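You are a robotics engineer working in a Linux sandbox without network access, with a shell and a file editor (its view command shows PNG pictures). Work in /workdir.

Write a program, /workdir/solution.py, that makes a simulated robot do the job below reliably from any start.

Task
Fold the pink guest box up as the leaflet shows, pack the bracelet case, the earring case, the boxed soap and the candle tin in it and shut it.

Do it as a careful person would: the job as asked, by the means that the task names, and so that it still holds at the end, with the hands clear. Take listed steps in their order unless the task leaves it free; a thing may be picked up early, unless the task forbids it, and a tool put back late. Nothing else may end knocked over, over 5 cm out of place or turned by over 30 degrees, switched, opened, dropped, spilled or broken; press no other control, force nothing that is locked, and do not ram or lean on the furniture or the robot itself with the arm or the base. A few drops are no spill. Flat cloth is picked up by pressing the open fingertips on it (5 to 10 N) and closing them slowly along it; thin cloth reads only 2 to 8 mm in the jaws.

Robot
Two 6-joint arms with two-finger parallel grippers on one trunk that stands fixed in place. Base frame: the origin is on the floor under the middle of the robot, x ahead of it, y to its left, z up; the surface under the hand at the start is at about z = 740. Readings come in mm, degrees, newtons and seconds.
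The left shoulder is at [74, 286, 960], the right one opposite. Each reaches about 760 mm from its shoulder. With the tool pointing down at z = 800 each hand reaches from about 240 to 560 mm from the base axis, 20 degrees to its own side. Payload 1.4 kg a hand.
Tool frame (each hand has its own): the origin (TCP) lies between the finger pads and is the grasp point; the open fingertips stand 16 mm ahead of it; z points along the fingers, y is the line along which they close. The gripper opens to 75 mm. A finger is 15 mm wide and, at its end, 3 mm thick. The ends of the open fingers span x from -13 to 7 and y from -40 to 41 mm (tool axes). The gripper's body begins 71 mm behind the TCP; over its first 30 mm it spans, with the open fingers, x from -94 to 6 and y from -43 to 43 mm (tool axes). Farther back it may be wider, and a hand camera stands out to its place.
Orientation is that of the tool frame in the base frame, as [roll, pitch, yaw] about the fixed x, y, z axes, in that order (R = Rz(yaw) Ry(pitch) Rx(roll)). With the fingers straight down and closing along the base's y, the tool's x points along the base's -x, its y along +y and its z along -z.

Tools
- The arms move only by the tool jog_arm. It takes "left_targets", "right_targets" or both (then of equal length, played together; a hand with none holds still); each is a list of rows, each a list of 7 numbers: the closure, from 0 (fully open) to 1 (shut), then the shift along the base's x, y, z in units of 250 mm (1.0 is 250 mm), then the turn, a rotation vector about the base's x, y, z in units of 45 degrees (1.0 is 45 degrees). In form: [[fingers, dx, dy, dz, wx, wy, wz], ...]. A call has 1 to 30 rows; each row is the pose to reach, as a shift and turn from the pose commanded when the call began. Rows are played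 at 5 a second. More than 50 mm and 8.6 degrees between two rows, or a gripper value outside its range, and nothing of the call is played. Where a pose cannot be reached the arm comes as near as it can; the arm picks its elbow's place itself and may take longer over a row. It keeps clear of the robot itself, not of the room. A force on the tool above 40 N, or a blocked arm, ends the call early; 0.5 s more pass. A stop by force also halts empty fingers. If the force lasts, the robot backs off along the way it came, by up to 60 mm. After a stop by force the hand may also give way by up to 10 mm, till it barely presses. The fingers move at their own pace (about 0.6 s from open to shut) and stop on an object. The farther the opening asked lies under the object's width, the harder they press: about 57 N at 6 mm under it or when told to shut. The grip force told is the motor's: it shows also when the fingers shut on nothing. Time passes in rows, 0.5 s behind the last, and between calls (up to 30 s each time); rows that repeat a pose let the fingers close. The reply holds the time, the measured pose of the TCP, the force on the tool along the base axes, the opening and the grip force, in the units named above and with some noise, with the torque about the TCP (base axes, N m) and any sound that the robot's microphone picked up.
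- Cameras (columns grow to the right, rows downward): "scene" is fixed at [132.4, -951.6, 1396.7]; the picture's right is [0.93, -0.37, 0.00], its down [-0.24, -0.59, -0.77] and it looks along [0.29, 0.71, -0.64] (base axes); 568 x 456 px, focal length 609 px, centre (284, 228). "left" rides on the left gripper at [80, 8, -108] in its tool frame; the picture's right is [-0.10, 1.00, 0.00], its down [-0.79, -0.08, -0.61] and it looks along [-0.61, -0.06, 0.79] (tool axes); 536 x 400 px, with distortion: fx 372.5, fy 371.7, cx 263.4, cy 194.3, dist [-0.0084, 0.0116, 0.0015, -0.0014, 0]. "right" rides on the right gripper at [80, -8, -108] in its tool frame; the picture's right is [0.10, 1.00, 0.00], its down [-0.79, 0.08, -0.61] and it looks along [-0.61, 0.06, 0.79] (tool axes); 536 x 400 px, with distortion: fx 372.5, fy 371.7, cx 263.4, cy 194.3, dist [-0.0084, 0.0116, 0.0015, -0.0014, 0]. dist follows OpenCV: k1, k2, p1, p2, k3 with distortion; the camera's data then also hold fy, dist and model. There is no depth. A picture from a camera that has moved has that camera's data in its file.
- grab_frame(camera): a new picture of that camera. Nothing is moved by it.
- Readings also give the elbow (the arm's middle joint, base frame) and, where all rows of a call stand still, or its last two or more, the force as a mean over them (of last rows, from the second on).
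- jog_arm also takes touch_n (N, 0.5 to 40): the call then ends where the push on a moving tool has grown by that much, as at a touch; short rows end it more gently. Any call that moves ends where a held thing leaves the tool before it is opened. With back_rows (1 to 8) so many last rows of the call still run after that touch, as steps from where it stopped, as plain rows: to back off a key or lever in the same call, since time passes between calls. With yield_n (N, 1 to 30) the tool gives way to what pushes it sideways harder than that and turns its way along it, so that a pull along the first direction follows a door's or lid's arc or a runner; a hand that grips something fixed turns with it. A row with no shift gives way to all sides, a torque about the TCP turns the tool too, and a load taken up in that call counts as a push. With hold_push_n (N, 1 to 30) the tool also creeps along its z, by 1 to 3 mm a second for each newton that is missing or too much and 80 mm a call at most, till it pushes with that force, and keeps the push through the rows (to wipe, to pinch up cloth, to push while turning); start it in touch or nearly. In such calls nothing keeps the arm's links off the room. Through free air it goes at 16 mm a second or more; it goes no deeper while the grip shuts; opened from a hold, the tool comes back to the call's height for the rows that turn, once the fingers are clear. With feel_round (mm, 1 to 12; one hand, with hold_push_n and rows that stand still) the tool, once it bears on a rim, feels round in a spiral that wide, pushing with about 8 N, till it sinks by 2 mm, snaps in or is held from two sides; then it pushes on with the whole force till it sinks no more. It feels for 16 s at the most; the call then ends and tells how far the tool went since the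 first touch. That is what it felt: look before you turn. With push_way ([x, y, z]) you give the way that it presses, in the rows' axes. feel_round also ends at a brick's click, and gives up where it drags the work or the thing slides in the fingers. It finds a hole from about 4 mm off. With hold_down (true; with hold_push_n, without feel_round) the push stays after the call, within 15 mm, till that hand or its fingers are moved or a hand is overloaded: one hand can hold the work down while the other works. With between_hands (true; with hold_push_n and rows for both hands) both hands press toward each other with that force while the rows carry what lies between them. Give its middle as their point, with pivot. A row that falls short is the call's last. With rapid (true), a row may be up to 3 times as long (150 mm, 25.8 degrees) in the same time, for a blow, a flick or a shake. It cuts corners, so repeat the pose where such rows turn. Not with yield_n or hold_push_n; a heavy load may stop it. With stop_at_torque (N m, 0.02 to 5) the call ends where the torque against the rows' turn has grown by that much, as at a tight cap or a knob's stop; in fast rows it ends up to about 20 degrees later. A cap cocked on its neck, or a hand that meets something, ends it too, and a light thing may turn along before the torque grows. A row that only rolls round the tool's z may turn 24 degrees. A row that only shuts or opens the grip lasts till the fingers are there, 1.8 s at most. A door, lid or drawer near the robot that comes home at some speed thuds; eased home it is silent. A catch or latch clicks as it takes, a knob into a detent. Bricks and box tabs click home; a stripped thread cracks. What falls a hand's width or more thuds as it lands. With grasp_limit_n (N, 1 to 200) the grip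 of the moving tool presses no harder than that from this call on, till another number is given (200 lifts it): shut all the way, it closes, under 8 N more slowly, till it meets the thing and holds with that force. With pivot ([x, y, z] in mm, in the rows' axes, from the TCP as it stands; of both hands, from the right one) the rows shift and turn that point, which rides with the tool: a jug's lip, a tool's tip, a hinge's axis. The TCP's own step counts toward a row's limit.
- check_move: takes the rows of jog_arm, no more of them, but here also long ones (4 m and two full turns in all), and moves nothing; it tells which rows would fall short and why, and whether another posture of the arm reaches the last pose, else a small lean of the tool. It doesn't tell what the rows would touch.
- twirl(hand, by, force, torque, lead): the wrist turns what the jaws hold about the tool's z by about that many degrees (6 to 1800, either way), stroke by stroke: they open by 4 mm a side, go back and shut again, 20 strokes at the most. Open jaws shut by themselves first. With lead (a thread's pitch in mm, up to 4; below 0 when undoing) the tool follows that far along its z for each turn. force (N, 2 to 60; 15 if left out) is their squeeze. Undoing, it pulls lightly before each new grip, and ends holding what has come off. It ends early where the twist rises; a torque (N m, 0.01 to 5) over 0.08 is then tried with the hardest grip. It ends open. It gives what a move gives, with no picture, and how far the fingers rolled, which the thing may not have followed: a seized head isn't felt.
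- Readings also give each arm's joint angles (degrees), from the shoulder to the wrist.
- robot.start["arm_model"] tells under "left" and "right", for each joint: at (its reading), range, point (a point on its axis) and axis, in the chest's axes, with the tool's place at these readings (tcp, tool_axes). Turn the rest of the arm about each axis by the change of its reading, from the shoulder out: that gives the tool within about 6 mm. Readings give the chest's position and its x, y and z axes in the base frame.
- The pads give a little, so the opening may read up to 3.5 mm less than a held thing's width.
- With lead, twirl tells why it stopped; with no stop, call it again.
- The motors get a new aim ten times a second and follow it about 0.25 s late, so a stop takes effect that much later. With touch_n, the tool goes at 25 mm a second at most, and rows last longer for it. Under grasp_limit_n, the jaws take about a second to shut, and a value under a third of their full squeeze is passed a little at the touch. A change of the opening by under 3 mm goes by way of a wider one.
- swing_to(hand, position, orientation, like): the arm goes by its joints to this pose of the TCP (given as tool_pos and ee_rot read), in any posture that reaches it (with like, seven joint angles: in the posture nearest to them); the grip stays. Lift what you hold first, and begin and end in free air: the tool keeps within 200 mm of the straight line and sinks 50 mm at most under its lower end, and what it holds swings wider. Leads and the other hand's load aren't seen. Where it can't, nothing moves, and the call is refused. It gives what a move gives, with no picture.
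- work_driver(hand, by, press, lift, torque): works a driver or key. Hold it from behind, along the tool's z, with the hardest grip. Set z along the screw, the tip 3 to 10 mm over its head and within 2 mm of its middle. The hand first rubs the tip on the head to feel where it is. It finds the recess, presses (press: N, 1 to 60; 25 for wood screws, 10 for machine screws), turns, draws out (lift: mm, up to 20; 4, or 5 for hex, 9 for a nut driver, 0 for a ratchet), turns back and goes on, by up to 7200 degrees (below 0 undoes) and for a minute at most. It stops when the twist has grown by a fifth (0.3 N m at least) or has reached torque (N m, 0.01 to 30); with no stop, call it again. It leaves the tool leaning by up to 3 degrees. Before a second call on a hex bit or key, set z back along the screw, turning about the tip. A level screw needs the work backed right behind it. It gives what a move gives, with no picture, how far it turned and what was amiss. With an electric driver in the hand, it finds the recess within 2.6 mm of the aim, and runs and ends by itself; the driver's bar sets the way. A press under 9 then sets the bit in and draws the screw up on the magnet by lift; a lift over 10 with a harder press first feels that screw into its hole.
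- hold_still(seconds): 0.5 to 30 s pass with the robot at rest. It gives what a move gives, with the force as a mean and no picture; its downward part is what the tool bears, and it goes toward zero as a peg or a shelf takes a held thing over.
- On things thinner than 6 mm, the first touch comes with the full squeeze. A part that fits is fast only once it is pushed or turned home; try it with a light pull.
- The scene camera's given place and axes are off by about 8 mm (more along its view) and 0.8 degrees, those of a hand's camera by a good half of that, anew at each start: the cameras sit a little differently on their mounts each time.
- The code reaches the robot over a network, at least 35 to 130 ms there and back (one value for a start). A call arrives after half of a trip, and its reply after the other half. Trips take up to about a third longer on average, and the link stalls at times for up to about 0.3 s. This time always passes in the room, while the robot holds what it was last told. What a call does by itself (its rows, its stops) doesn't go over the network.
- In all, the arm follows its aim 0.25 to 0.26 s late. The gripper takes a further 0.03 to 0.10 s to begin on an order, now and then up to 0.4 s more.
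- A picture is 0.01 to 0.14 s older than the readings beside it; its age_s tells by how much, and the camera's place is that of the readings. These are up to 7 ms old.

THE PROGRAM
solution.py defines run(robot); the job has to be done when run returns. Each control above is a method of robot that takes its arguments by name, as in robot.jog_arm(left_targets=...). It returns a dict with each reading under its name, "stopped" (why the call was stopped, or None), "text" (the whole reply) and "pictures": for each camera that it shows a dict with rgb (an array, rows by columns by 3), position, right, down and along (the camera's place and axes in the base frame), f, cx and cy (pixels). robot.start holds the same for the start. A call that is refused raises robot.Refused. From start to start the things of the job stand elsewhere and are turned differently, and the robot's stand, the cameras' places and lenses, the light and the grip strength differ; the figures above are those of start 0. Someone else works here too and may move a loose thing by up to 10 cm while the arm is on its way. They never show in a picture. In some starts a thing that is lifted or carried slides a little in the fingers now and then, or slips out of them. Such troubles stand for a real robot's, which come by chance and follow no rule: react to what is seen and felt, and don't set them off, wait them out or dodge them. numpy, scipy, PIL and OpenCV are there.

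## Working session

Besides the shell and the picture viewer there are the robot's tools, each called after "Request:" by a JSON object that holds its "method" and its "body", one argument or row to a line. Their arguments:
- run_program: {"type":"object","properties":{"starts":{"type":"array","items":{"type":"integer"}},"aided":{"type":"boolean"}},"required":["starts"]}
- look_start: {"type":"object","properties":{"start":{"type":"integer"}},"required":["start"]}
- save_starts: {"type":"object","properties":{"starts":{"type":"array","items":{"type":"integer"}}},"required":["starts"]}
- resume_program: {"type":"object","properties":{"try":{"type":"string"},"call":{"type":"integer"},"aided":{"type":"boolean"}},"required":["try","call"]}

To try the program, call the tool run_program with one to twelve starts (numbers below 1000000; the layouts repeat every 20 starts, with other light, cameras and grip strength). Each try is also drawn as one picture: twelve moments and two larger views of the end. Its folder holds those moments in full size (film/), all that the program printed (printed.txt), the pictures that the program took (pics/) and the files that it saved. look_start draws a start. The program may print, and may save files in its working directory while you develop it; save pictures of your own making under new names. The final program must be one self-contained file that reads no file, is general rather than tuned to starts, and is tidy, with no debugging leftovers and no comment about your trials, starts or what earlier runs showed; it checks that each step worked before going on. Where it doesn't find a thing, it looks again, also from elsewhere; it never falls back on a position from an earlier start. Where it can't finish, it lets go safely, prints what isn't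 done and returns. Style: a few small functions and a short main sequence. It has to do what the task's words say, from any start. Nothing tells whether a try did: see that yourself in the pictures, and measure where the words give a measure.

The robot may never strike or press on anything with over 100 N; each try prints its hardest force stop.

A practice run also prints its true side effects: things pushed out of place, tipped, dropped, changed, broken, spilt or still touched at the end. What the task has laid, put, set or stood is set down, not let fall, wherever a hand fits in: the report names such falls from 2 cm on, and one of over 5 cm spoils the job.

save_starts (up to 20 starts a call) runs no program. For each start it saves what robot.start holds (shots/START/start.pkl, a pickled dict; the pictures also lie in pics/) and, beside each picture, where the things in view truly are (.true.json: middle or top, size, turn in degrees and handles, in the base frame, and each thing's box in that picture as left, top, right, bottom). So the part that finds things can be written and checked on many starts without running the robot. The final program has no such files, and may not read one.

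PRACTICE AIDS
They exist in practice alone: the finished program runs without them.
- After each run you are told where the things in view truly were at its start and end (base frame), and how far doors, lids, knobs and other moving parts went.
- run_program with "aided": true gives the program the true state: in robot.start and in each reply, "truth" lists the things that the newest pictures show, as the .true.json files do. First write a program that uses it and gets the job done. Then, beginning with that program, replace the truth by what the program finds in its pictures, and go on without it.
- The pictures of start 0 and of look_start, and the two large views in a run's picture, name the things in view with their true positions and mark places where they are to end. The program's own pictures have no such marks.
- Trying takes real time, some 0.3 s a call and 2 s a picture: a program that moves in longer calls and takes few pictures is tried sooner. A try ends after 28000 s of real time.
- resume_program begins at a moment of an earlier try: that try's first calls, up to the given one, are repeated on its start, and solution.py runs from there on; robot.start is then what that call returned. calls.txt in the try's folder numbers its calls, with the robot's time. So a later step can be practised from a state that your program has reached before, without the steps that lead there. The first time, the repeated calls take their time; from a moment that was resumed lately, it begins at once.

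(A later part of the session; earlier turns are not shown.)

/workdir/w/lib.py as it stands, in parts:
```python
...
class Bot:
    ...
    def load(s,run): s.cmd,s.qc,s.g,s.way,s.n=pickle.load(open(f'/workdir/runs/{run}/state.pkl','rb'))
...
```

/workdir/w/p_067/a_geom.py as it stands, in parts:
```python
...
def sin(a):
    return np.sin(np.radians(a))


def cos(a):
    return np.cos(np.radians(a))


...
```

View /tmp/m.png

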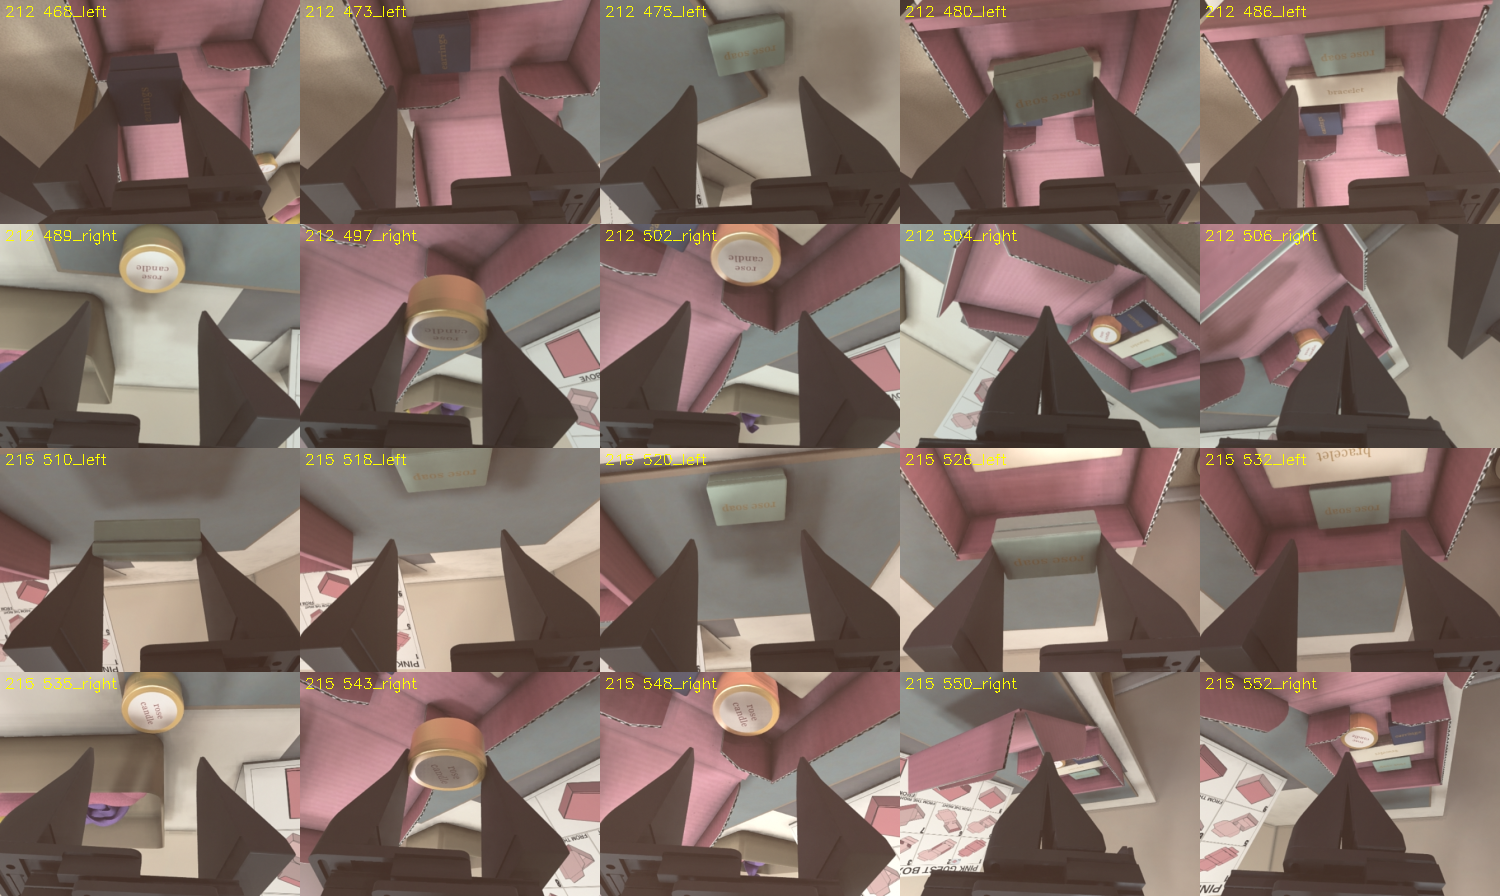

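```bash
cd /workdir; cat runs/067_start210/pics/566_right.json | head -40 | tr -d '\n '; python3 - <<'E'
import glob,cv2,numpy as np,os,json
L={210:((775,-31,873),-94),211:((632,-175,873),-101),213:((720,-21,873),-99),217:((669,-56,873),-103)}
res=[]
for s,(c,yaw) in L.items():
    a=np.radians(yaw); u=np.array([np.cos(a),np.sin(a),0]); n=np.array([-np.sin(a),np.cos(a),0]); up=n*np.sin(np.radians(20))+np.array([0,0,np.cos(np.radians(20))])
    U,V=np.meshgrid(np.arange(-230,230,.7),np.arange(150,-150,-.7)); P=np.array(c)+U[...,None]*u+V[...,None]*up
    for p in glob.glob(f'runs/067_start{s}/pics/*.json'):
        j=json.load(open(p)); j=j.get('camera',j) if isinstance(j.get('camera'),dict) else j
        R=np.array([j['right'],j['down'],j['along']]).T
        q=(P[::20,::20]-j['position'])@R; x=j['f']*q[...,0]/q[...,2]+j['cx']; y=j['f']*q[...,1]/q[...,2]+j['cy']
        ok=(q[...,2]>0)&(x>0)&(x<536)&(y>0)&(y<np.minimum(370,150+1.8*abs(x-268)))
        res.append((ok.mean()*('scene' not in p),p,P,R,j))
res.sort(key=lambda r:-r[0]); ims=[]
for sc,p,P,R,j in res[:4]:
    print(sc,p); q=(P-j['position'])@R
    ims.append(cv2.remap(cv2.imread(p[:-4]+'png'),np.float32(j['f']*q[...,0]/q[...,2]+j['cx']),np.float32(j['f']*q[...,1]/q[...,2]+j['cy']),cv2.INTER_CUBIC))
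cv2.imwrite('/tmp/m.png',np.vstack([np.hstack(ims[:2]),np.hstack(ims[2:])]))
E
```

```text
{"position":[440.4,-121.2,965.3],"right":[-0.9999,-0.0094,0.0031],"down":[-0.0051,0.766,0.6428],"along":[-0.0084,0.6428,-0.766],"f":372.5,"cx":263.4,"cy":194.3,"fy":371.7,"dist":[-0.0084,0.0116,0.0015,-0.0014,0],"model":"radial","age_s":0.115}0.8264462809917356 runs/067_start213/pics/379_right.json
0.743801652892562 runs/067_start213/pics/567_right.json
0.696969696969697 runs/067_start217/pics/422_right.json
0.6900826446280992 runs/067_start211/pics/472_right.json
```

View /tmp/m.png

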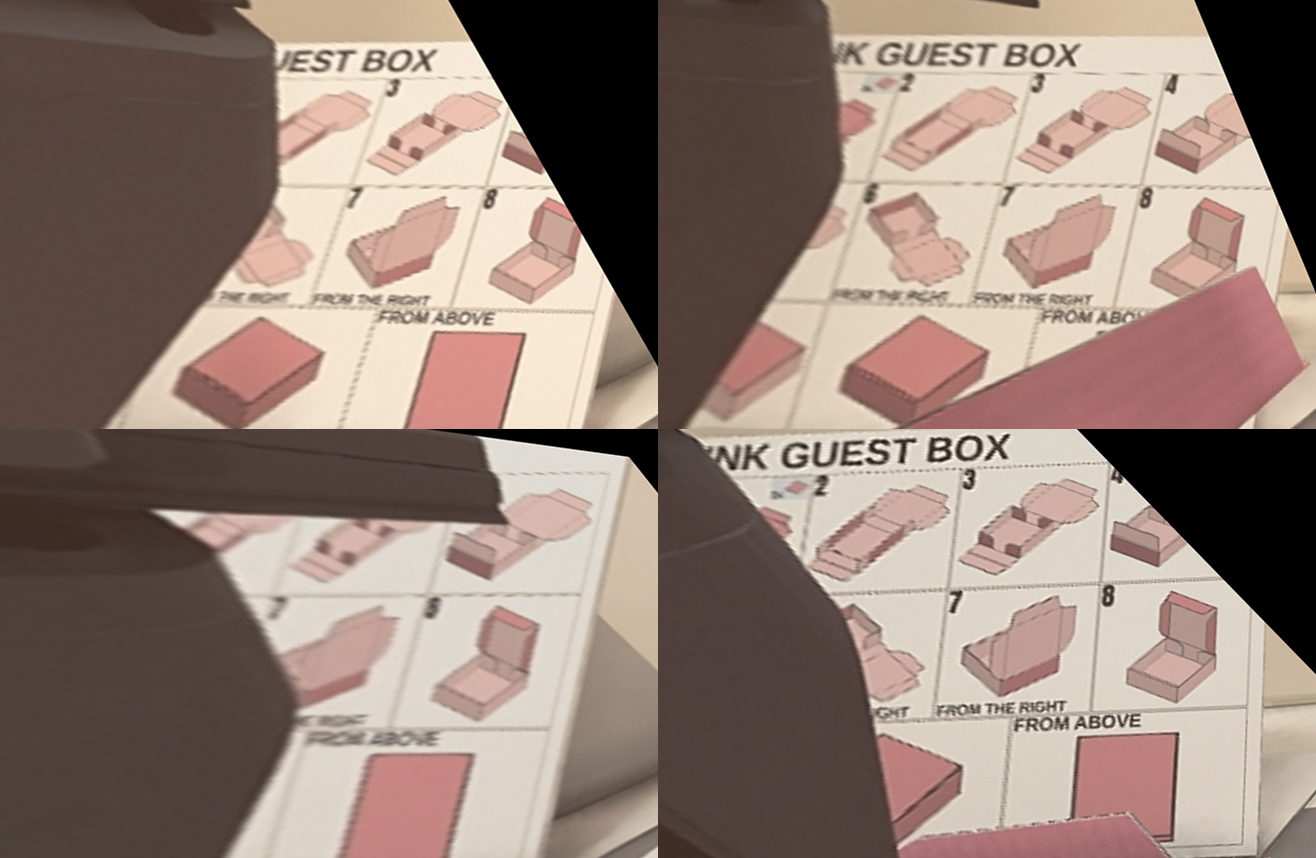

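```bash
cd /workdir; sed -n 140,185p p/e_fold.py; grep -n "^def " p/d_pack.py p/e_fold.py p/c_see2.py; sed -n '/^def clear/,/^def pack/p' p/d_pack.py; sed -n '/^def bring/,/^def ear/p' p/e_fold.py | head -50; sed -n '15,40p;58,120p' w/dev.py; cat w/dry.py
```

```text
    except NoRoom:
        arm, aims, hold = robot.choose(plans, robot.things(False), holds_at(box, spots, swept))
    note('   sweep', arm.name, aims[0].p - box.at, round(np.degrees(np.arccos(-aims[-8].R[2, 2]))), hold.p - box.at, hold.width)
    robot.park(robot.other(arm))
    robot.fly(arm, aims[0])
    press(robot, robot.other(arm), hold)
    box.bend.update({**dict.fromkeys(family(name), -30.), name: top * KEEPS})
    robot.move(arm, *aims[1:-7])
    tell(robot, 'top', arm)
    robot.wait(4)
    robot.move(arm, *aims[-7:])
    robot.park(robot.other(arm))
    see(robot, arm, *family(name))


def is_set(box, name, top):
    """Whether a crease keeps about as much as it should after being folded to an angle.

    A side has to be nearly square, or its front ear would stand too high for the front wall to roll over it."""
    return box.bend[name] > top * KEEPS - (5.5 if 'side' in name else 9)


def fold_up(robot, name, alongs, spots, top):
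    """Folds a flat panel so far over that it springs back to upright."""
    for least in (16, 22, 22):
        lift(robot, name, least, (robot.right, robot.left), alongs)
        sweep(robot, name, alongs, spots, top)
        if is_set(robot.box, name, top):
            return
    raise Failed(f'the {name} would not stay up')


def ear_aims(box, name, face, first, top):
    """The jaws pinch an ear from above, turn it far in and bring it back to square."""
    side, end = np.sign(PANELS[name][1][:2])

    def aim(angle, width=0.):
        spin = side * end * angle
        return Aim(box.place(side * 87, end * 88, 34) + turn(Z * spin) @ box.way(0, end * 42, 0),
                   down(box.yaw + face + spin), width, rows=1)

    now = box.bend[name]
    start, top_edge = aim(now + first, 45 + first / 9), box.point(name, side * 138, end * (130 - first / 10), -CARD / 2)
    start = start._replace(p=vec(*top_edge[:2], 34) - start.R[:, 0] * first / 18)
    return ([start] + [aim(a) for a in np.linspace(now + first, top, int((top - now - first) / 7.4) + 2)]
            + [aim(a) for a in np.linspace(top, top * KEEPS, 10)[1:]])
p/d_pack.py:3:def grip_aim(item, at, yaw, spin, lean, clearance):
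p/d_pack.py:9:def carry_plans(robot, item, goals, leans, skews):
p/d_pack.py:23:def grips(robot, arm, item):
p/d_pack.py:27:def pick_up(robot, arm, item, pick):
p/d_pack.py:52:def follow(item, hand):
p/d_pack.py:56:def put_down(robot, arm, item, put):
p/d_pack.py:81:def shift_item(robot, item, goals, leans, skews=(0,), least=-8):
p/d_pack.py:98:def free_places(robot, item, zone):
p/d_pack.py:114:def set_aside(robot, item, zone):
p/d_pack.py:118:def tip_aims(item, way, yaw, lean):
p/d_pack.py:128:def lay_flat(robot, item):
p/d_pack.py:145:def clear(robot, zone):
p/d_pack.py:153:def is_packed(box, item):
p/d_pack.py:159:def pack(robot, item):
p/e_fold.py:7:def crease(box, name, along):
p/e_fold.py:15:def slope(box, name):
p/e_fold.py:19:def holds_at(box, spots, swept=BASKET, width=0.):
p/e_fold.py:32:def press(robot, arm, hold):
p/e_fold.py:48:def flick_aims(box, name, along, face, top, push):
p/e_fold.py:67:def flick(robot, arm, aims):
p/e_fold.py:81:def lift(robot, name, least, arms, alongs, tops=(33,)):
p/e_fold.py:103:def push_aim(at, out, length, angle, R, finger, deep, force, width=OPEN):
p/e_fold.py:113:def sweep_aims(box, name, along, face, top, lean):
p/e_fold.py:132:def sweep(robot, name, alongs, spots, top):
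p/e_fold.py:155:def is_set(box, name, top):
p/e_fold.py:162:def fold_up(robot, name, alongs, spots, top):
p/e_fold.py:172:def ear_aims(box, name, face, first, top):
p/e_fold.py:188:def turn_ear(robot, arm, name, spots, top):
p/e_fold.py:219:def fold_ears(robot, arm, end, spots, top):
p/e_fold.py:233:def good_place(robot, areas, least, most):
p/e_fold.py:246:def bring(robot, areas, least=-100, most=100):
p/e_fold.py:269:def lift_inner_wall(robot, least):
p/e_fold.py:273:def roll_aims(box, x, face):
p/e_fold.py:296:def lock_front(robot, arm, x):
p/e_fold.py:315:def roll_front(robot):
p/e_fold.py:338:def fold_front(robot):
p/e_fold.py:357:def raise_aims(box, side, lean):
p/e_fold.py:367:def front_aim(box, y, z, force=NONE, lean=22):
p/e_fold.py:372:def raise_lid(robot):
p/e_fold.py:395:def lid_aim(box, slope, press=0., lean=48):
p/e_fold.py:407:def lift_aims(box, lean):
p/e_fold.py:416:def tuck_flap(robot):
p/e_fold.py:434:def push_lid_over(robot):
p/e_fold.py:448:def looks_shut(robot, arm):
p/e_fold.py:453:def shut_lid(robot):
p/c_see2.py:3:def item_edges(item):
p/c_see2.py:20:def item_fits(view, item, ats, Rs, tolerance):
p/c_see2.py:32:def tint_fits(view, item, ats, Rs):
p/c_see2.py:40:def refine_item(item, views, at, R, spread):
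p/c_see2.py:52:def fit_item(item, view, spread=(8, 8, 3, 3, 3, 6)):
p/c_see2.py:62:def merits(item, views, ats, Rs, tolerance):
p/c_see2.py:68:def spot_item(item, views, low, high, level, roll):
p/c_see2.py:88:def label_way(item, views):
p/c_see2.py:99:def confirm(robot, finds):
p/c_see2.py:118:def find_items(robot):
p/c_see2.py:136:def find_again(robot, item, near):
def clear(robot, zone):
    """Moves the items out of a zone, given as points."""
    for item, _ in product(robot.items, range(4)):
        if distance(item.rim(), zone) < 9 and not is_packed(robot.box, item):
            note('in the way', item.name)
            set_aside(robot, item, np.vstack([zone, robot.box.rims()]))


def is_packed(box, item):
    """Whether an item lies low in the box and leaves room for the lid's wings and flap."""
    x, y, z = ((item.rim() - box.at) @ turn(Z * box.yaw)).T
    return abs(x).max() < 78 and -90 < y.min() and y.max() < 78 and z.max() < 51 and item.roll != ON_EDGE


def pack(robot, item):
def bring(robot, areas, least=-100, most=100):
    """Slides the box by a standing side to a good place."""
    box = robot.box
    for tries in range(4):
        goal = good_place(robot, areas, least, most)
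        shift, sides = goal.at - box.at, [name for name in ('far side', 'near side') if box.bend[name] > 60]
        if not sides or norm(shift) < 1 and abs(goal.yaw - box.yaw) < 3 + tries:
            return
        note('bring', robot.in_base(robot.right)[:2], shift, round(goal.yaw - box.yaw))
        clear(robot, np.vstack([box.rims() + (goal.rims() - box.rims()) * k for k in np.linspace(.2, 1, 8)]))
        goal.at = goal.at + shift * 4 / (norm(shift) + 4)
        spots = (-55, 90), (-34, -90), (-20, 90), (-10, -90), (20, 90), (20, -90)  # the fingers keep off the ears
        xs = [np.sign(PANELS[side][1][0]) * 88 for side in sides]
        plans = [(arm, [Aim(state.place(x, y, 18), down(state.yaw + face), 36.) for state in (box, goal)])
                 for arm, (y, face), x in product((robot.right, robot.left), spots, xs)]
        arm, (start, end), _ = robot.choose(plans)
        robot.fly(arm, start)
        robot.shut(arm, 20)
        robot.move(arm, end._replace(width=0.), end._replace(width=0., rows=1), end._replace(rows=2), pace=8)
        box.at, box.yaw = box.at + shift, goal.yaw
        see(robot, arm, *sides)


def lift_inner_wall(robot, least):
    lift(robot, 'inner', least, (robot.left, robot.right), (0,), (42, 37, 33))


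def roll_aims(box, x, face):
    """One fingertip rolls the inner wall up and over while the other stands the front wall up; then they squeeze."""
    out, hinge, first = box.way(0, 1, 0), box.place(x, 91.6, 0), box.bend['ridge'] + box.bend['inner'] - 3
    # bend of the front wall and of the roll, tilt and opening of the hand, force on the inner and on the front wall
    if box.bend['front'] < 25:
        first = np.clip(first, 12, 24)
        stages = [(0, first, 0, 0, .6, 0), (6, 36, 3, 0, 1, 0), (14, 48, 12, 0, 1.3, 0), (24, 58, 25, 0, 1.7, 0),
                  (35, 66, 38, 25, 2.5, 0), (50, 66, 44, 58, 2, 0), (68, 60, 44, 57, 1.2, 1.2), (81, 58, 44, 56, 1, 2),
                  (82, 80, 30, 54, 2, 1)]
    else:
        stages = [(box.bend['front'], first - 12, 44, 64, 0, 0), (box.bend['front'], first, 44, 60, 1, 0),
                  (68, first, 44, 54, 1, 1.2), (82, max(first, 84), 33, 50, 1, 2.5)]
    stages, aims = np.array(stages + [(83, 105, 8, 52, 4, 1), (85, 132, 0, 42, 5, 3), (88, 160, 0, 24, 5, 5)]), []
    for k in np.arange(0, len(stages) - .9, 1 / 3):
        wall, roll, tilt, width, inner, front = (np.interp(k, range(len(stages)), column) for column in stages.T)
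        R, finger = down(box.yaw + face, tilt, box.yaw - 90), -width / 2 - np.interp(wall + roll, [15, 162, 217], [4, 2, 0])
        ridge = hinge + 53 * (out * cos(wall) + Z * sin(wall)) + 6.7 * (out * cos(wall + roll / 2) + Z * sin(wall + roll / 2))
        aim = push_aim(ridge, out, 52, wall + roll, R, finger, 10, inner, width)
        aims.append(aim._replace(force=aim.force * (.6 if wall < 35 else 1) + front * (Z * cos(wall) - out * sin(wall))))
    start = aims[0]._replace(force=NONE)
    return [start._replace(p=start.p + out * 8 * (start.width == 0)), start, aims[0]._replace(rows=2)] + aims


        extra=[l for l in o.get('text','').split('\n') if l and not l.startswith(('stops so far','t:','left_','right_','chest','left joints','right joints'))]
        if extra and o is not s.start and not o.get('pictures'): note('   !',CALLS[0],extra)
        return o
    def __getattr__(s,k):
        def f(**kw):
            CALLS[0]+=1; return s.take(getattr(s.r,k)(**kw))
        return f
def box_truth(M,base,fresh=None):
    B,c=base; t=M['pink guest box']; at=B.T@(vec(*t['centre'])-c); yaw=(t['yaw']-atan2(B[1,0],B[0,0]))%360-180
    return at,yaw,t['tilt'],{v:M['pink guest box '+k]['now'] for k,v in NAMES.items() if 'pink guest box '+k in (M if fresh is None else fresh)}
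def item_truth(M,base,name):
    B,c=base; t=M[name]; return B.T@(vec(*t['centre'])-c),turn(Z*(t['yaw']-atan2(B[1,0],B[0,0]))),t['tilt']
def true_box(robot): return box_truth(MEM,robot.true_base,robot.link.fresh)
def tell(robot,tag='',arm=None):
    if DRY: return
    s=''
    if arm: n=robot.now(arm); s=f"| {arm.name[0]} {n.p.round(0)} off {(n.p-arm.aim.p).round(0)} w {n.width:.0f} g {robot.reading[arm.name+'_finger_force']:.0f} f {vec(*robot.reading[arm.name+'_ft_force']).round(0)}"
    if 'pink guest box' not in MEM or not hasattr(robot,'true_base'): return note(CALLS[0],tag,s)
    at,yaw,tilt,b=true_box(robot)
    new={k:v for k,v in b.items() if abs(v-SHOWN.get(k,0))>FINE[0]}; SHOWN.update(new)
    note(CALLS[0],tag,at[:2].round(0),f'{yaw:.0f}',tilt or '',' '.join(f'{AB[k]}={v:.0f}' for k,v in new.items()),s)
def spotted(it,at,R,how,*scores):
    r=BOT[0]; s=''
    if it.name in MEM and hasattr(r,'true_base'):
        a,T,tilt=item_truth(MEM,r.true_base,it.name); s=f"err {at-a} {(heading(R)-heading(T)+it.period/2)%it.period-it.period/2:.0f} tilt {np.degrees(np.arccos(R[2,2])):.0f}/{tilt}"+' (old)'*(it.name not in r.link.fresh)
    note('   ',how,it.name[:8],at.round(0),*(f'{v:.2f}' for v in scores),s)
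def restore(link,run,tag):
    link=Spy(link)
    if 'left_tool_pos' not in link.start: link.start=link.hold_still(seconds=.5)
    robot=BOT[0]=Robot(link)
    n,m,b,items,robot.true_base,arms=pickle.load(open(glob.glob(f'/workdir/runs/{run}*/state_{tag}.pkl')[0],'rb')); CALLS[0]=n; robot.box.__dict__.update(b)
    for k,v in m.items(): MEM.setdefault(k,v)
    for a,d in zip((robot.left,robot.right),arms): a.__dict__.update(d); a.aim=Aim(*a.aim)
    for a,d in zip(robot.items,items): a.at,a.R=d['at'],d['R']
    return robot
def record(robot,arm,view):
    if DRY: return
    e=dict(call=CALLS[0],arm=arm.name,tag=TAG[0],p=view.p,R=view.R,q=view.q,travel=arm.travel,free=np.packbits(view.free>0),pic={k:v for k,v in view.picture.items() if k!='rgb'},png=cv2.imencode('.png',view.picture['rgb'])[1],
      truth={k:MEM[k] for k in MEM},fresh=set(robot.link.fresh),true_base=getattr(robot,'true_base',None),box=(robot.box.at.copy(),robot.box.yaw,dict(robot.box.bend)),items=[(i.at,i.R) for i in robot.items],card=arm.card,hand=tuple(robot.now(arm)))
    pickle.dump(e,open('views.pkl','ab'))
def load(run):
    out=[]; f=open(glob.glob(f'/workdir/runs/{run}/views.pkl')[0],'rb')
    while True:
        try: out.append(pickle.load(f))
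        except EOFError: return out
def view_of(e):
    v=View({**e['pic'],'rgb':cv2.imdecode(e['png'],1)},e['p'],e['R']); v.free=np.unpackbits(e['free'])[:v.free.size].reshape(v.free.shape).astype(np.float32); v.card=e.get('card'); return v
def set_true_base(r):
    if not MEM: return
    c=vec(*MEM['pink guest box']['centre']); c[2]=752; a=[]
    for n,y in [('lid',-144.7),('lid flap',-318),('front wall',91.6),('inner wall',151.3),('wall top',144.6)]:
        if 'pink guest box '+n in MEM: a.append((y,MEM['pink guest box '+n]['pivot'][0]-c[0]))
    a=np.array(a); yaw=np.degrees(-(a[:,0]@a[:,1])/(a[:,0]@a[:,0])); r.true_base=turn(Z*yaw),c; note('TRUE base',c,round(yaw,1))
def go(r,first=0,last=99):
    for what,step in STEPS[first:last]:
        trouble=attempt(r,step)
        if trouble:
            note('FAILED',what,repr(trouble),[f.name for f in traceback.extract_tb(trouble.__traceback__)]); tell(r,'end'); keep(r,'failed')
            with suppress(Failed): r.free()
            return False
    note('DONE'); return True
def begin(link):
    BOT[0]=Robot(Spy(link)); return BOT[0]
"""kinematic dry run: python3 w/dry.py START..."""
import sys,os,time; os.makedirs('/tmp/dry',exist_ok=True); os.chdir('/tmp/dry'); sys.path.insert(0,'/workdir/w')
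from dev import *
import dev,lay,kin
class Fake:
    class Refused(Exception): pass
    def __init__(s,n):
        s.start=pickle.load(open(f'/workdir/shots/{n}/start.pkl','rb')); s.start['truth']=list(lay.truth(n).values())
        s.r={**s.start,'text':'','stopped':None,'t':0}; s.cmd={h:kin.pose(s.r,h) for h in kin.SIGN}; s.bot=None
    def set(s,h,p,R,q):
        s.cmd[h]=(p,R); s.r=dict(s.r); s.r[h+'_tool_pos']=list(p); s.r[h+'_ee_rot']=list(Rotation.from_matrix(R).as_euler('xyz',degrees=True)); s.r[h+'_joint angles']=list(np.insert(q,2,0))
    def swing_to(s,hand,position,orientation,like): s.set(hand,vec(*position),Rotation.from_euler('xyz',orientation,degrees=True).as_matrix(),np.delete(like,2)); return s.r
    def jog_arm(s,left_targets=None,right_targets=None,rapid=False,**kw):
        for h,rows in (('left',left_targets),('right',right_targets)):
            if not rows: continue
            p0,R0=s.cmd[h]; arm=getattr(s.bot,h); other=s.bot.other(arm); worst=np.full(4,999.); things=s.bot.things(); fn=[f.name for f in traceback.extract_stack() if '/p/' in f.filename]
            for i,w in enumerate(rows):
                p=p0+np.array(w[1:4])*250; R=turn(np.array(w[4:])*45)@R0; q,e=arm.angles(p,R); e=min(e,(q-LOWEST).min(),(HIGHEST-q).min())
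                b=np.array([[arm.balls(q,75*(1-w[0]))]*2]); tp,tR=arm.tool(q)
                hg=hand_gap(Aim(tp+tR@TIP,tR,75*(1-w[0])),things) if 'fly' in fn and 2<i<len(rows)-3 else 99
                worst=np.minimum(worst,[e,arm.room(b),arm_gap(b,s.bot.lying(other)),hg]) if 'fly' in fn else np.minimum(worst,[e,99,arm_gap(b,s.bot.lying(other)),99])
            if worst[0]<-1 or worst[1:3].min()<-3 or worst[3]<-1: print('TIGHT',fn[1:-1],h,worst.round(0))
            q2=arm.solve(arm.aim._replace(force=NONE))[1] if arm.aim.force.any() else q; s.set(h,*arm.pose(q2),q2); s.cmd[h]=(p,R); s.r[h+'_width']=max(75*(1-w[0]),s.item if w[0]==1 and ('pick_up' in fn or 'put_down' in fn) else 2.5*('turn_ear' in fn)); s.r[h+'_finger_force']=50; s.r['t']+=len(rows)/5+.6; s.r['text']='click click' if 'lock_front' in fn else ''
        return s.r
    def hold_still(s,seconds): s.r['t']+=seconds; return {**s.r,'text':'','left_width':45,'right_width':45}
def take(robot,arm): robot.link.r.r['t']+=2
dev.fit_box=lambda box,views,names:(box,1)
def tk(robot,arm):
    robot.link.r.r['t']+=2; v=type('V',(),{})(); v.p=arm.aim.p+arm.aim.R@(arm.mount[0]-TIP); return v
dev.take=tk; dev.fit_item=lambda *a:True; dev.seen=lambda *a:0
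def find(r):
    for it in r.items:
        if it.at is None: it.at,it.R,_=item_truth(MEM,r.true_base,it.name)
dev.find_items=find; STEPS[1]=('items',find)
pu=dev.pick_up
def pick_up(robot,arm,item,pick):
    robot.link.r.item=item.size[1]; print('  pick',item.name,arm.name,item.at,round(heading(pick.R@down())),round(np.degrees(np.arccos(-pick.R[2,2]))),pick.width); return pu(robot,arm,item,pick)
dev.pick_up=pick_up
dev.note=lambda *a: a[0][:3] in('   ','KEP') and a[0] not in('   hold',) or print(' ',*a,[f.name for f in traceback.extract_stack() if '/p/' in f.filename][1:-1] if a[0]=='room' else '')
for n in map(int,sys.argv[1:]):
    MEM.clear(); f=Fake(n); r=Robot(Spy(f)); f.bot=r; t=MEM['pink guest box']; c=vec(*t['centre'][:2],752); r.true_base=turn(Z*(t['yaw']%360-180)),c; print('START',n,c[:2]); t0=time.time()
    for a in (r.left,r.right): a.base=r.true_base; a.errors=np.zeros(24); r.settle(a); r.swing(a,r.rest(a))
    go(r,1,int(os.environ.get('LAST',99))); print('  t',round(f.r['t']),round(time.time()-t0))
```

```bash
cd /workdir; sed -n 188,245p p/e_fold.py; grep -h -A22 "KEPT fold_front " runs/065_start190/log.txt | cut -c1-170; grep -h -B14 -A12 "KEPT fold_wings" runs/065_start190/log.txt | cut -c1-170; sed -n 1,14p w/dev.py | cut -c1-250
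```

```text
def turn_ear(robot, arm, name, spots, top):
    """Turns an ear in; False if the jaws missed it.  The other hand holds the blank down, and stays if it does so already."""
    box, other, robot.in_work = robot.box, robot.other(arm), [PANELS[name][0], name]
    plans = [(arm, ear_aims(box, name, face, first, top)) for first, face in product(range(0, 70, 8), (90, -90))]
    try:
        _, aims, hold = robot.choose(plans, holds=None if other.aim.force.any() else holds_at(box, spots), least=9)
    except NoRoom:
        robot.park(other)
        _, aims, hold = robot.choose(plans, holds=holds_at(box, spots))
    if hold:
        robot.fly(arm, robot.highest(arm, aims[0], 90))
        press(robot, other, hold)
    robot.fly(arm, aims[0])
    note('   ear', len(aims), round(heading(aims[0].R @ down())))
    tell(robot, 'at', arm)
    if robot.now(arm).p[2] > aims[0].p[2] + 9:
        return False
    robot.shut(arm, 20, aims[1]._replace(rows=4))
    tell(robot, 'pinch', arm)
    if robot.width(arm) > 1:
        robot.move(arm, *aims[2:-9])
        tell(robot, 'top', arm)
        robot.wait(3.5)
        robot.move(arm, *aims[-9:])
    pinched = robot.width(arm) > 1
    robot.move(arm, *[arm.aim._replace(width=24.)] * 2)
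    if pinched:
        box.bend.update({name: top * KEEPS, PANELS[name][0]: 87.})
    return pinched


def fold_ears(robot, arm, end, spots, top):
    names = [f'{side} {end} ear' for side in ('far', 'near')]
    robot.park(robot.other(arm))
    see(robot, arm, 'far side', 'near side', *names)
    for name, _ in product(names, range(4)):
        side = PANELS[name][0]
        square = is_set(robot.box, name, top) and robot.box.bend[side] > 80
        if not square and not turn_ear(robot, arm, name, spots, top):
            see(robot, arm, side, name)
    robot.park_both(arm)
    if not all(is_set(robot.box, name, top) for name in names):
        raise Failed(f'the {end} ears would not stay in')


def good_place(robot, areas, least, most):
    """The box as it should lie: square, in one of some areas, and from least to most mm ahead of where it first lay."""
    box, B = robot.box, robot.right.to_world()[0]
    here = robot.in_base(robot.right)[:2]
    first = here - X[:2] * (box.at @ B[:, 0])
    ranges = [(vec(max(x0, first[0] + least), y0), vec(min(x1, first[0] + most), y1)) for x0, x1, y0, y1 in areas]
    goals = [(np.clip(first, low + 4, np.maximum(low, high - 4)), max(low[0] - high[0], 0)) for low, high in ranges]
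    goal, _ = min(goals, key=lambda goal: norm((goal[0] - first) * (1, 1.5)) + 20 * goal[1])
    if norm(goal - here) < 6 or any(((low - 3 < here) & (here < high + 3)).all() for low, high in ranges):
        goal = here
    return box.varied((*(box.at[:2] + B[:2, :2] @ (goal - here)), np.clip(0, heading(B) - 3, heading(B) + 3)), ())


KEPT fold_front 282 664.4 cpu 167
285 edge [-38.  -3.] 2  T=88 I=91 | r [  64. -243.   -7.] off [-0.  0. -5.] w 62 g 12 f [-2. -1. 17.]
287 held [-38.  -3.] 2  Wf=5 | r [  31. -247.   -5.] off [-33.  -3.  -3.] w 0 g 0 f [-3.  1. 15.]
292 see [-36.  -4.] 0.9 q0.83 err [ 1.4 -0.8] -0.6 Wf=7/5 own 0.83/0.96
295 edge [-37.  -4.] 2   | r [  63. -244.   -6.] off [ 1.  3. -5.] w 65 g 13 f [ 6.  3. 15.]
297 held [-37.  -4.] 3  Wf=21 | r [  35. -246.   -2.] off [-27.   1.  -0.] w 11 g 0 f [ 0. -0. 15.]
302 see [-38.  -4.] 2.4 q0.81 err [-1.4 -0.5] -0.1 Wf=21/21 own 0.81/0.98
   sweep right [ 110.1 -240.6    3.5] 0 [  2.1 -50.    0. ] 0.0
   press [-2.6  3.1 -3.3]
308 top [-37.  -4.] 2  Wf=163 | r [ -17. -251.    6.] off [-1. -2. -6.] w 75 g 0 f [ 3. -1.  3.]
315 see [-38.  -4.] 2.0 q0.92 err [-1.1  0.3] 0.4 Wf=96/96 own 0.92/0.95
318 edge [-37.  -4.] 2  Wf=96 | r [-129. -254.   -4.] off [-4. -2. -3.] w 60 g 14 f [-4.  2. 17.]
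320 held [-38.  -5.] 2  Wn=8 | r [-104. -251.   -0.] off [20.  0.  1.] w 12 g 0 f [-2.  0. 11.]
325 see [-38.  -4.] 1.2 q0.79 err [0.1 0. ] -0.3 Wn=10/8 own 0.79/0.83
328 edge [-38.  -5.] 2   | r [-130. -252.   -4.] off [-3. -1. -3.] w 59 g 13 f [-3. -1. 17.]
330 held [-37.  -4.] 2  Wn=21 | r [-104. -252.   -2.] off [23. -1. -1.] w 1 g 0 f [ 4.  1. 11.]
335 see [-38.  -2.] 1.7 q0.75 err [-1.1  1.6] 0.2 Wn=23/21 own 0.75/0.83
   sweep right [ -92.5 -247.8    4.4] 0 [  1.5 -50.    0. ] 0.0
   press [-1.9  2.4 -4.1]
339 top [-37.  -4.] 3  Wn=155 | r [ -41. -246.   12.] off [ 1.  2. -0.] w 75 g 0 f [-7.  1.  5.]
346 see [-34.  -2.] 2.1 q0.88 err [2.5 2.8] -0.4 Wn=90/90 own 0.88/0.90
349 edge [-37.  -6.] 3  Wn=90 | r [ -22. -336.   -5.] off [ 0. -3. -3.] w 65 g 13 f [-2. -1. 14.]
351 held [-36.  -6.] 3  P=9 | r [ -22. -308.   -3.] off [-0. 25. -2.] w 0 g 40 f [-5.  0. 13.]
   sweep right [ -92.5 -247.8    4.4] 0 [  1.5 -50.    0. ] 0.0
   press [-1.9  2.4 -4.1]
339 top [-37.  -4.] 3  Wn=155 | r [ -41. -246.   12.] off [ 1.  2. -0.] w 75 g 0 f [-7.  1.  5.]
346 see [-34.  -2.] 2.1 q0.88 err [2.5 2.8] -0.4 Wn=90/90 own 0.88/0.90
349 edge [-37.  -6.] 3  Wn=90 | r [ -22. -336.   -5.] off [ 0. -3. -3.] w 65 g 13 f [-2. -1. 14.]
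351 held [-36.  -6.] 3  P=9 | r [ -22. -308.   -3.] off [-0. 25. -2.] w 0 g 40 f [-5.  0. 13.]
356 see [-37.  -7.] 2.5 q0.87 err [-0.6 -0.8] -0.0 P=12/9 own 0.87/0.88
359 edge [-36.  -8.] 3   | r [ -23. -340.   -5.] off [ 0. -3. -3.] w 62 g 13 f [-3. -1. 16.]
361 held [-37.   5.] 3  P=40 | r [ -23. -330.    8.] off [ 0.  7. 10.] w 41 g 10 f [ 1. -0. 15.]
367 see [-36.   4.] 2.4 q0.89 err [ 0.7 -0.5] -0.1 P=24/21 own 0.89/0.96
   sweep right [  14.1 -335.6    5.2] 0 [  2.1 -50.    0. ] 0.0
   press [-3.2  4.2 -3.1]
371 top [-37.   5.] 3  Wf=94 P=120 | r [ -25. -257.   31.] off [ 0.  5. -1.] w 75 g 0 f [-0. -3. -0.]
378 see [-36.   2.] 2.3 q0.83 err [ 1.1 -2.6] -0.3 P=72/69 own 0.83/0.97
KEPT fold_wings_and_flap 378 903.5 cpu 201
   hold [-1.1 28.   0. ] 32 -49 14 [ -72.2 -256.4   22.1]
   press [-4.8  5.6 -3.1]
383 up [-37.   5.] 3  P=69 | r [-116.  -82.  152.] off [-1. -6. -2.] w 3 g 14 f [ -6. -10.  -4.]
385 rest [-37.   5.] 3   | r [-112. -188.  121.] off [-2.  2. -1.] w 30 g 0 f [ 0.  1. -1.]
390 see [-34.   0.] 2.2 q0.63 err [ 3.2 -4.7] -0.3 B=28/29 L=0/-1 own 0.63/0.56
KEPT raise_lid 390 942.7 cpu 206
room None -inf
    fit bracelet [183. 342.   4.] 0.75 1.17 err [-1.1  0.8  1.4] 0 tilt 10/14
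   home [-1.2  0.3  0. ] [ 0.4  0.4 -2.4]
395 at [-37.   5.] 3  B=29 | l [182. 342.   4.] off [ 1. -0.  4.] w 75 g 0 f [-11.  -4.   1.]
396 shut [-37.   5.] 3   | l [187. 342.   8.] off [ 6. -0.  8.] w 42 g 28 f [3. 0. 2.]
    fit bracelet [-79. 460.  56.] 0.49 0.62 err [-2.3  0.2  3.9] -2 tilt 12/17
"""development harness: the parts in p/, with logging against the truth"""
import time,os,sys,pickle,glob,traceback
sys.path.insert(0,'/workdir/w')
for f in sorted(glob.glob(os.environ.get('PDIR','/workdir/p')+'/*.py')): exec(compile(open(f).read(),f,'exec'))
np.set_printoptions(precision=1,suppress=True,linewidth=200)
LOG=open('log.txt','a') if 'runs' in os.getcwd() else sys.stdout
def note(*a): a and print(*a,file=LOG,flush=True)
NAMES={'right side':'near side','left side':'far side','right front ear':'near front ear','left front ear':'far front ear','right back ear':'near back ear','left back ear':'far back ear','front wall':'front','wall top':'ridge','inner wall':'inner','b
AB={'near side':'Sn','far side':'Sf','near front ear':'Efn','far front ear':'Eff','near back ear':'Ebn','far back ear':'Ebf','front':'F','ridge':'T','inner':'I','back':'B','lid':'L','near wing':'Wn','far wing':'Wf','flap':'P'}
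MEM={}; CALLS=[0]; TAG=['']; DRY='/tmp' in os.getcwd(); BOT=[None]; SHOWN={}
class Spy:
    def __init__(s,r): s.r=r; s.start=r.start; s.Refused=r.Refused; s.fresh=set(); s.take(r.start)
    def take(s,o):
        if o.get('truth'): MEM.update({t['name']:t for t in o['truth']}); s.fresh={t['name'] for t in o['truth']}
```

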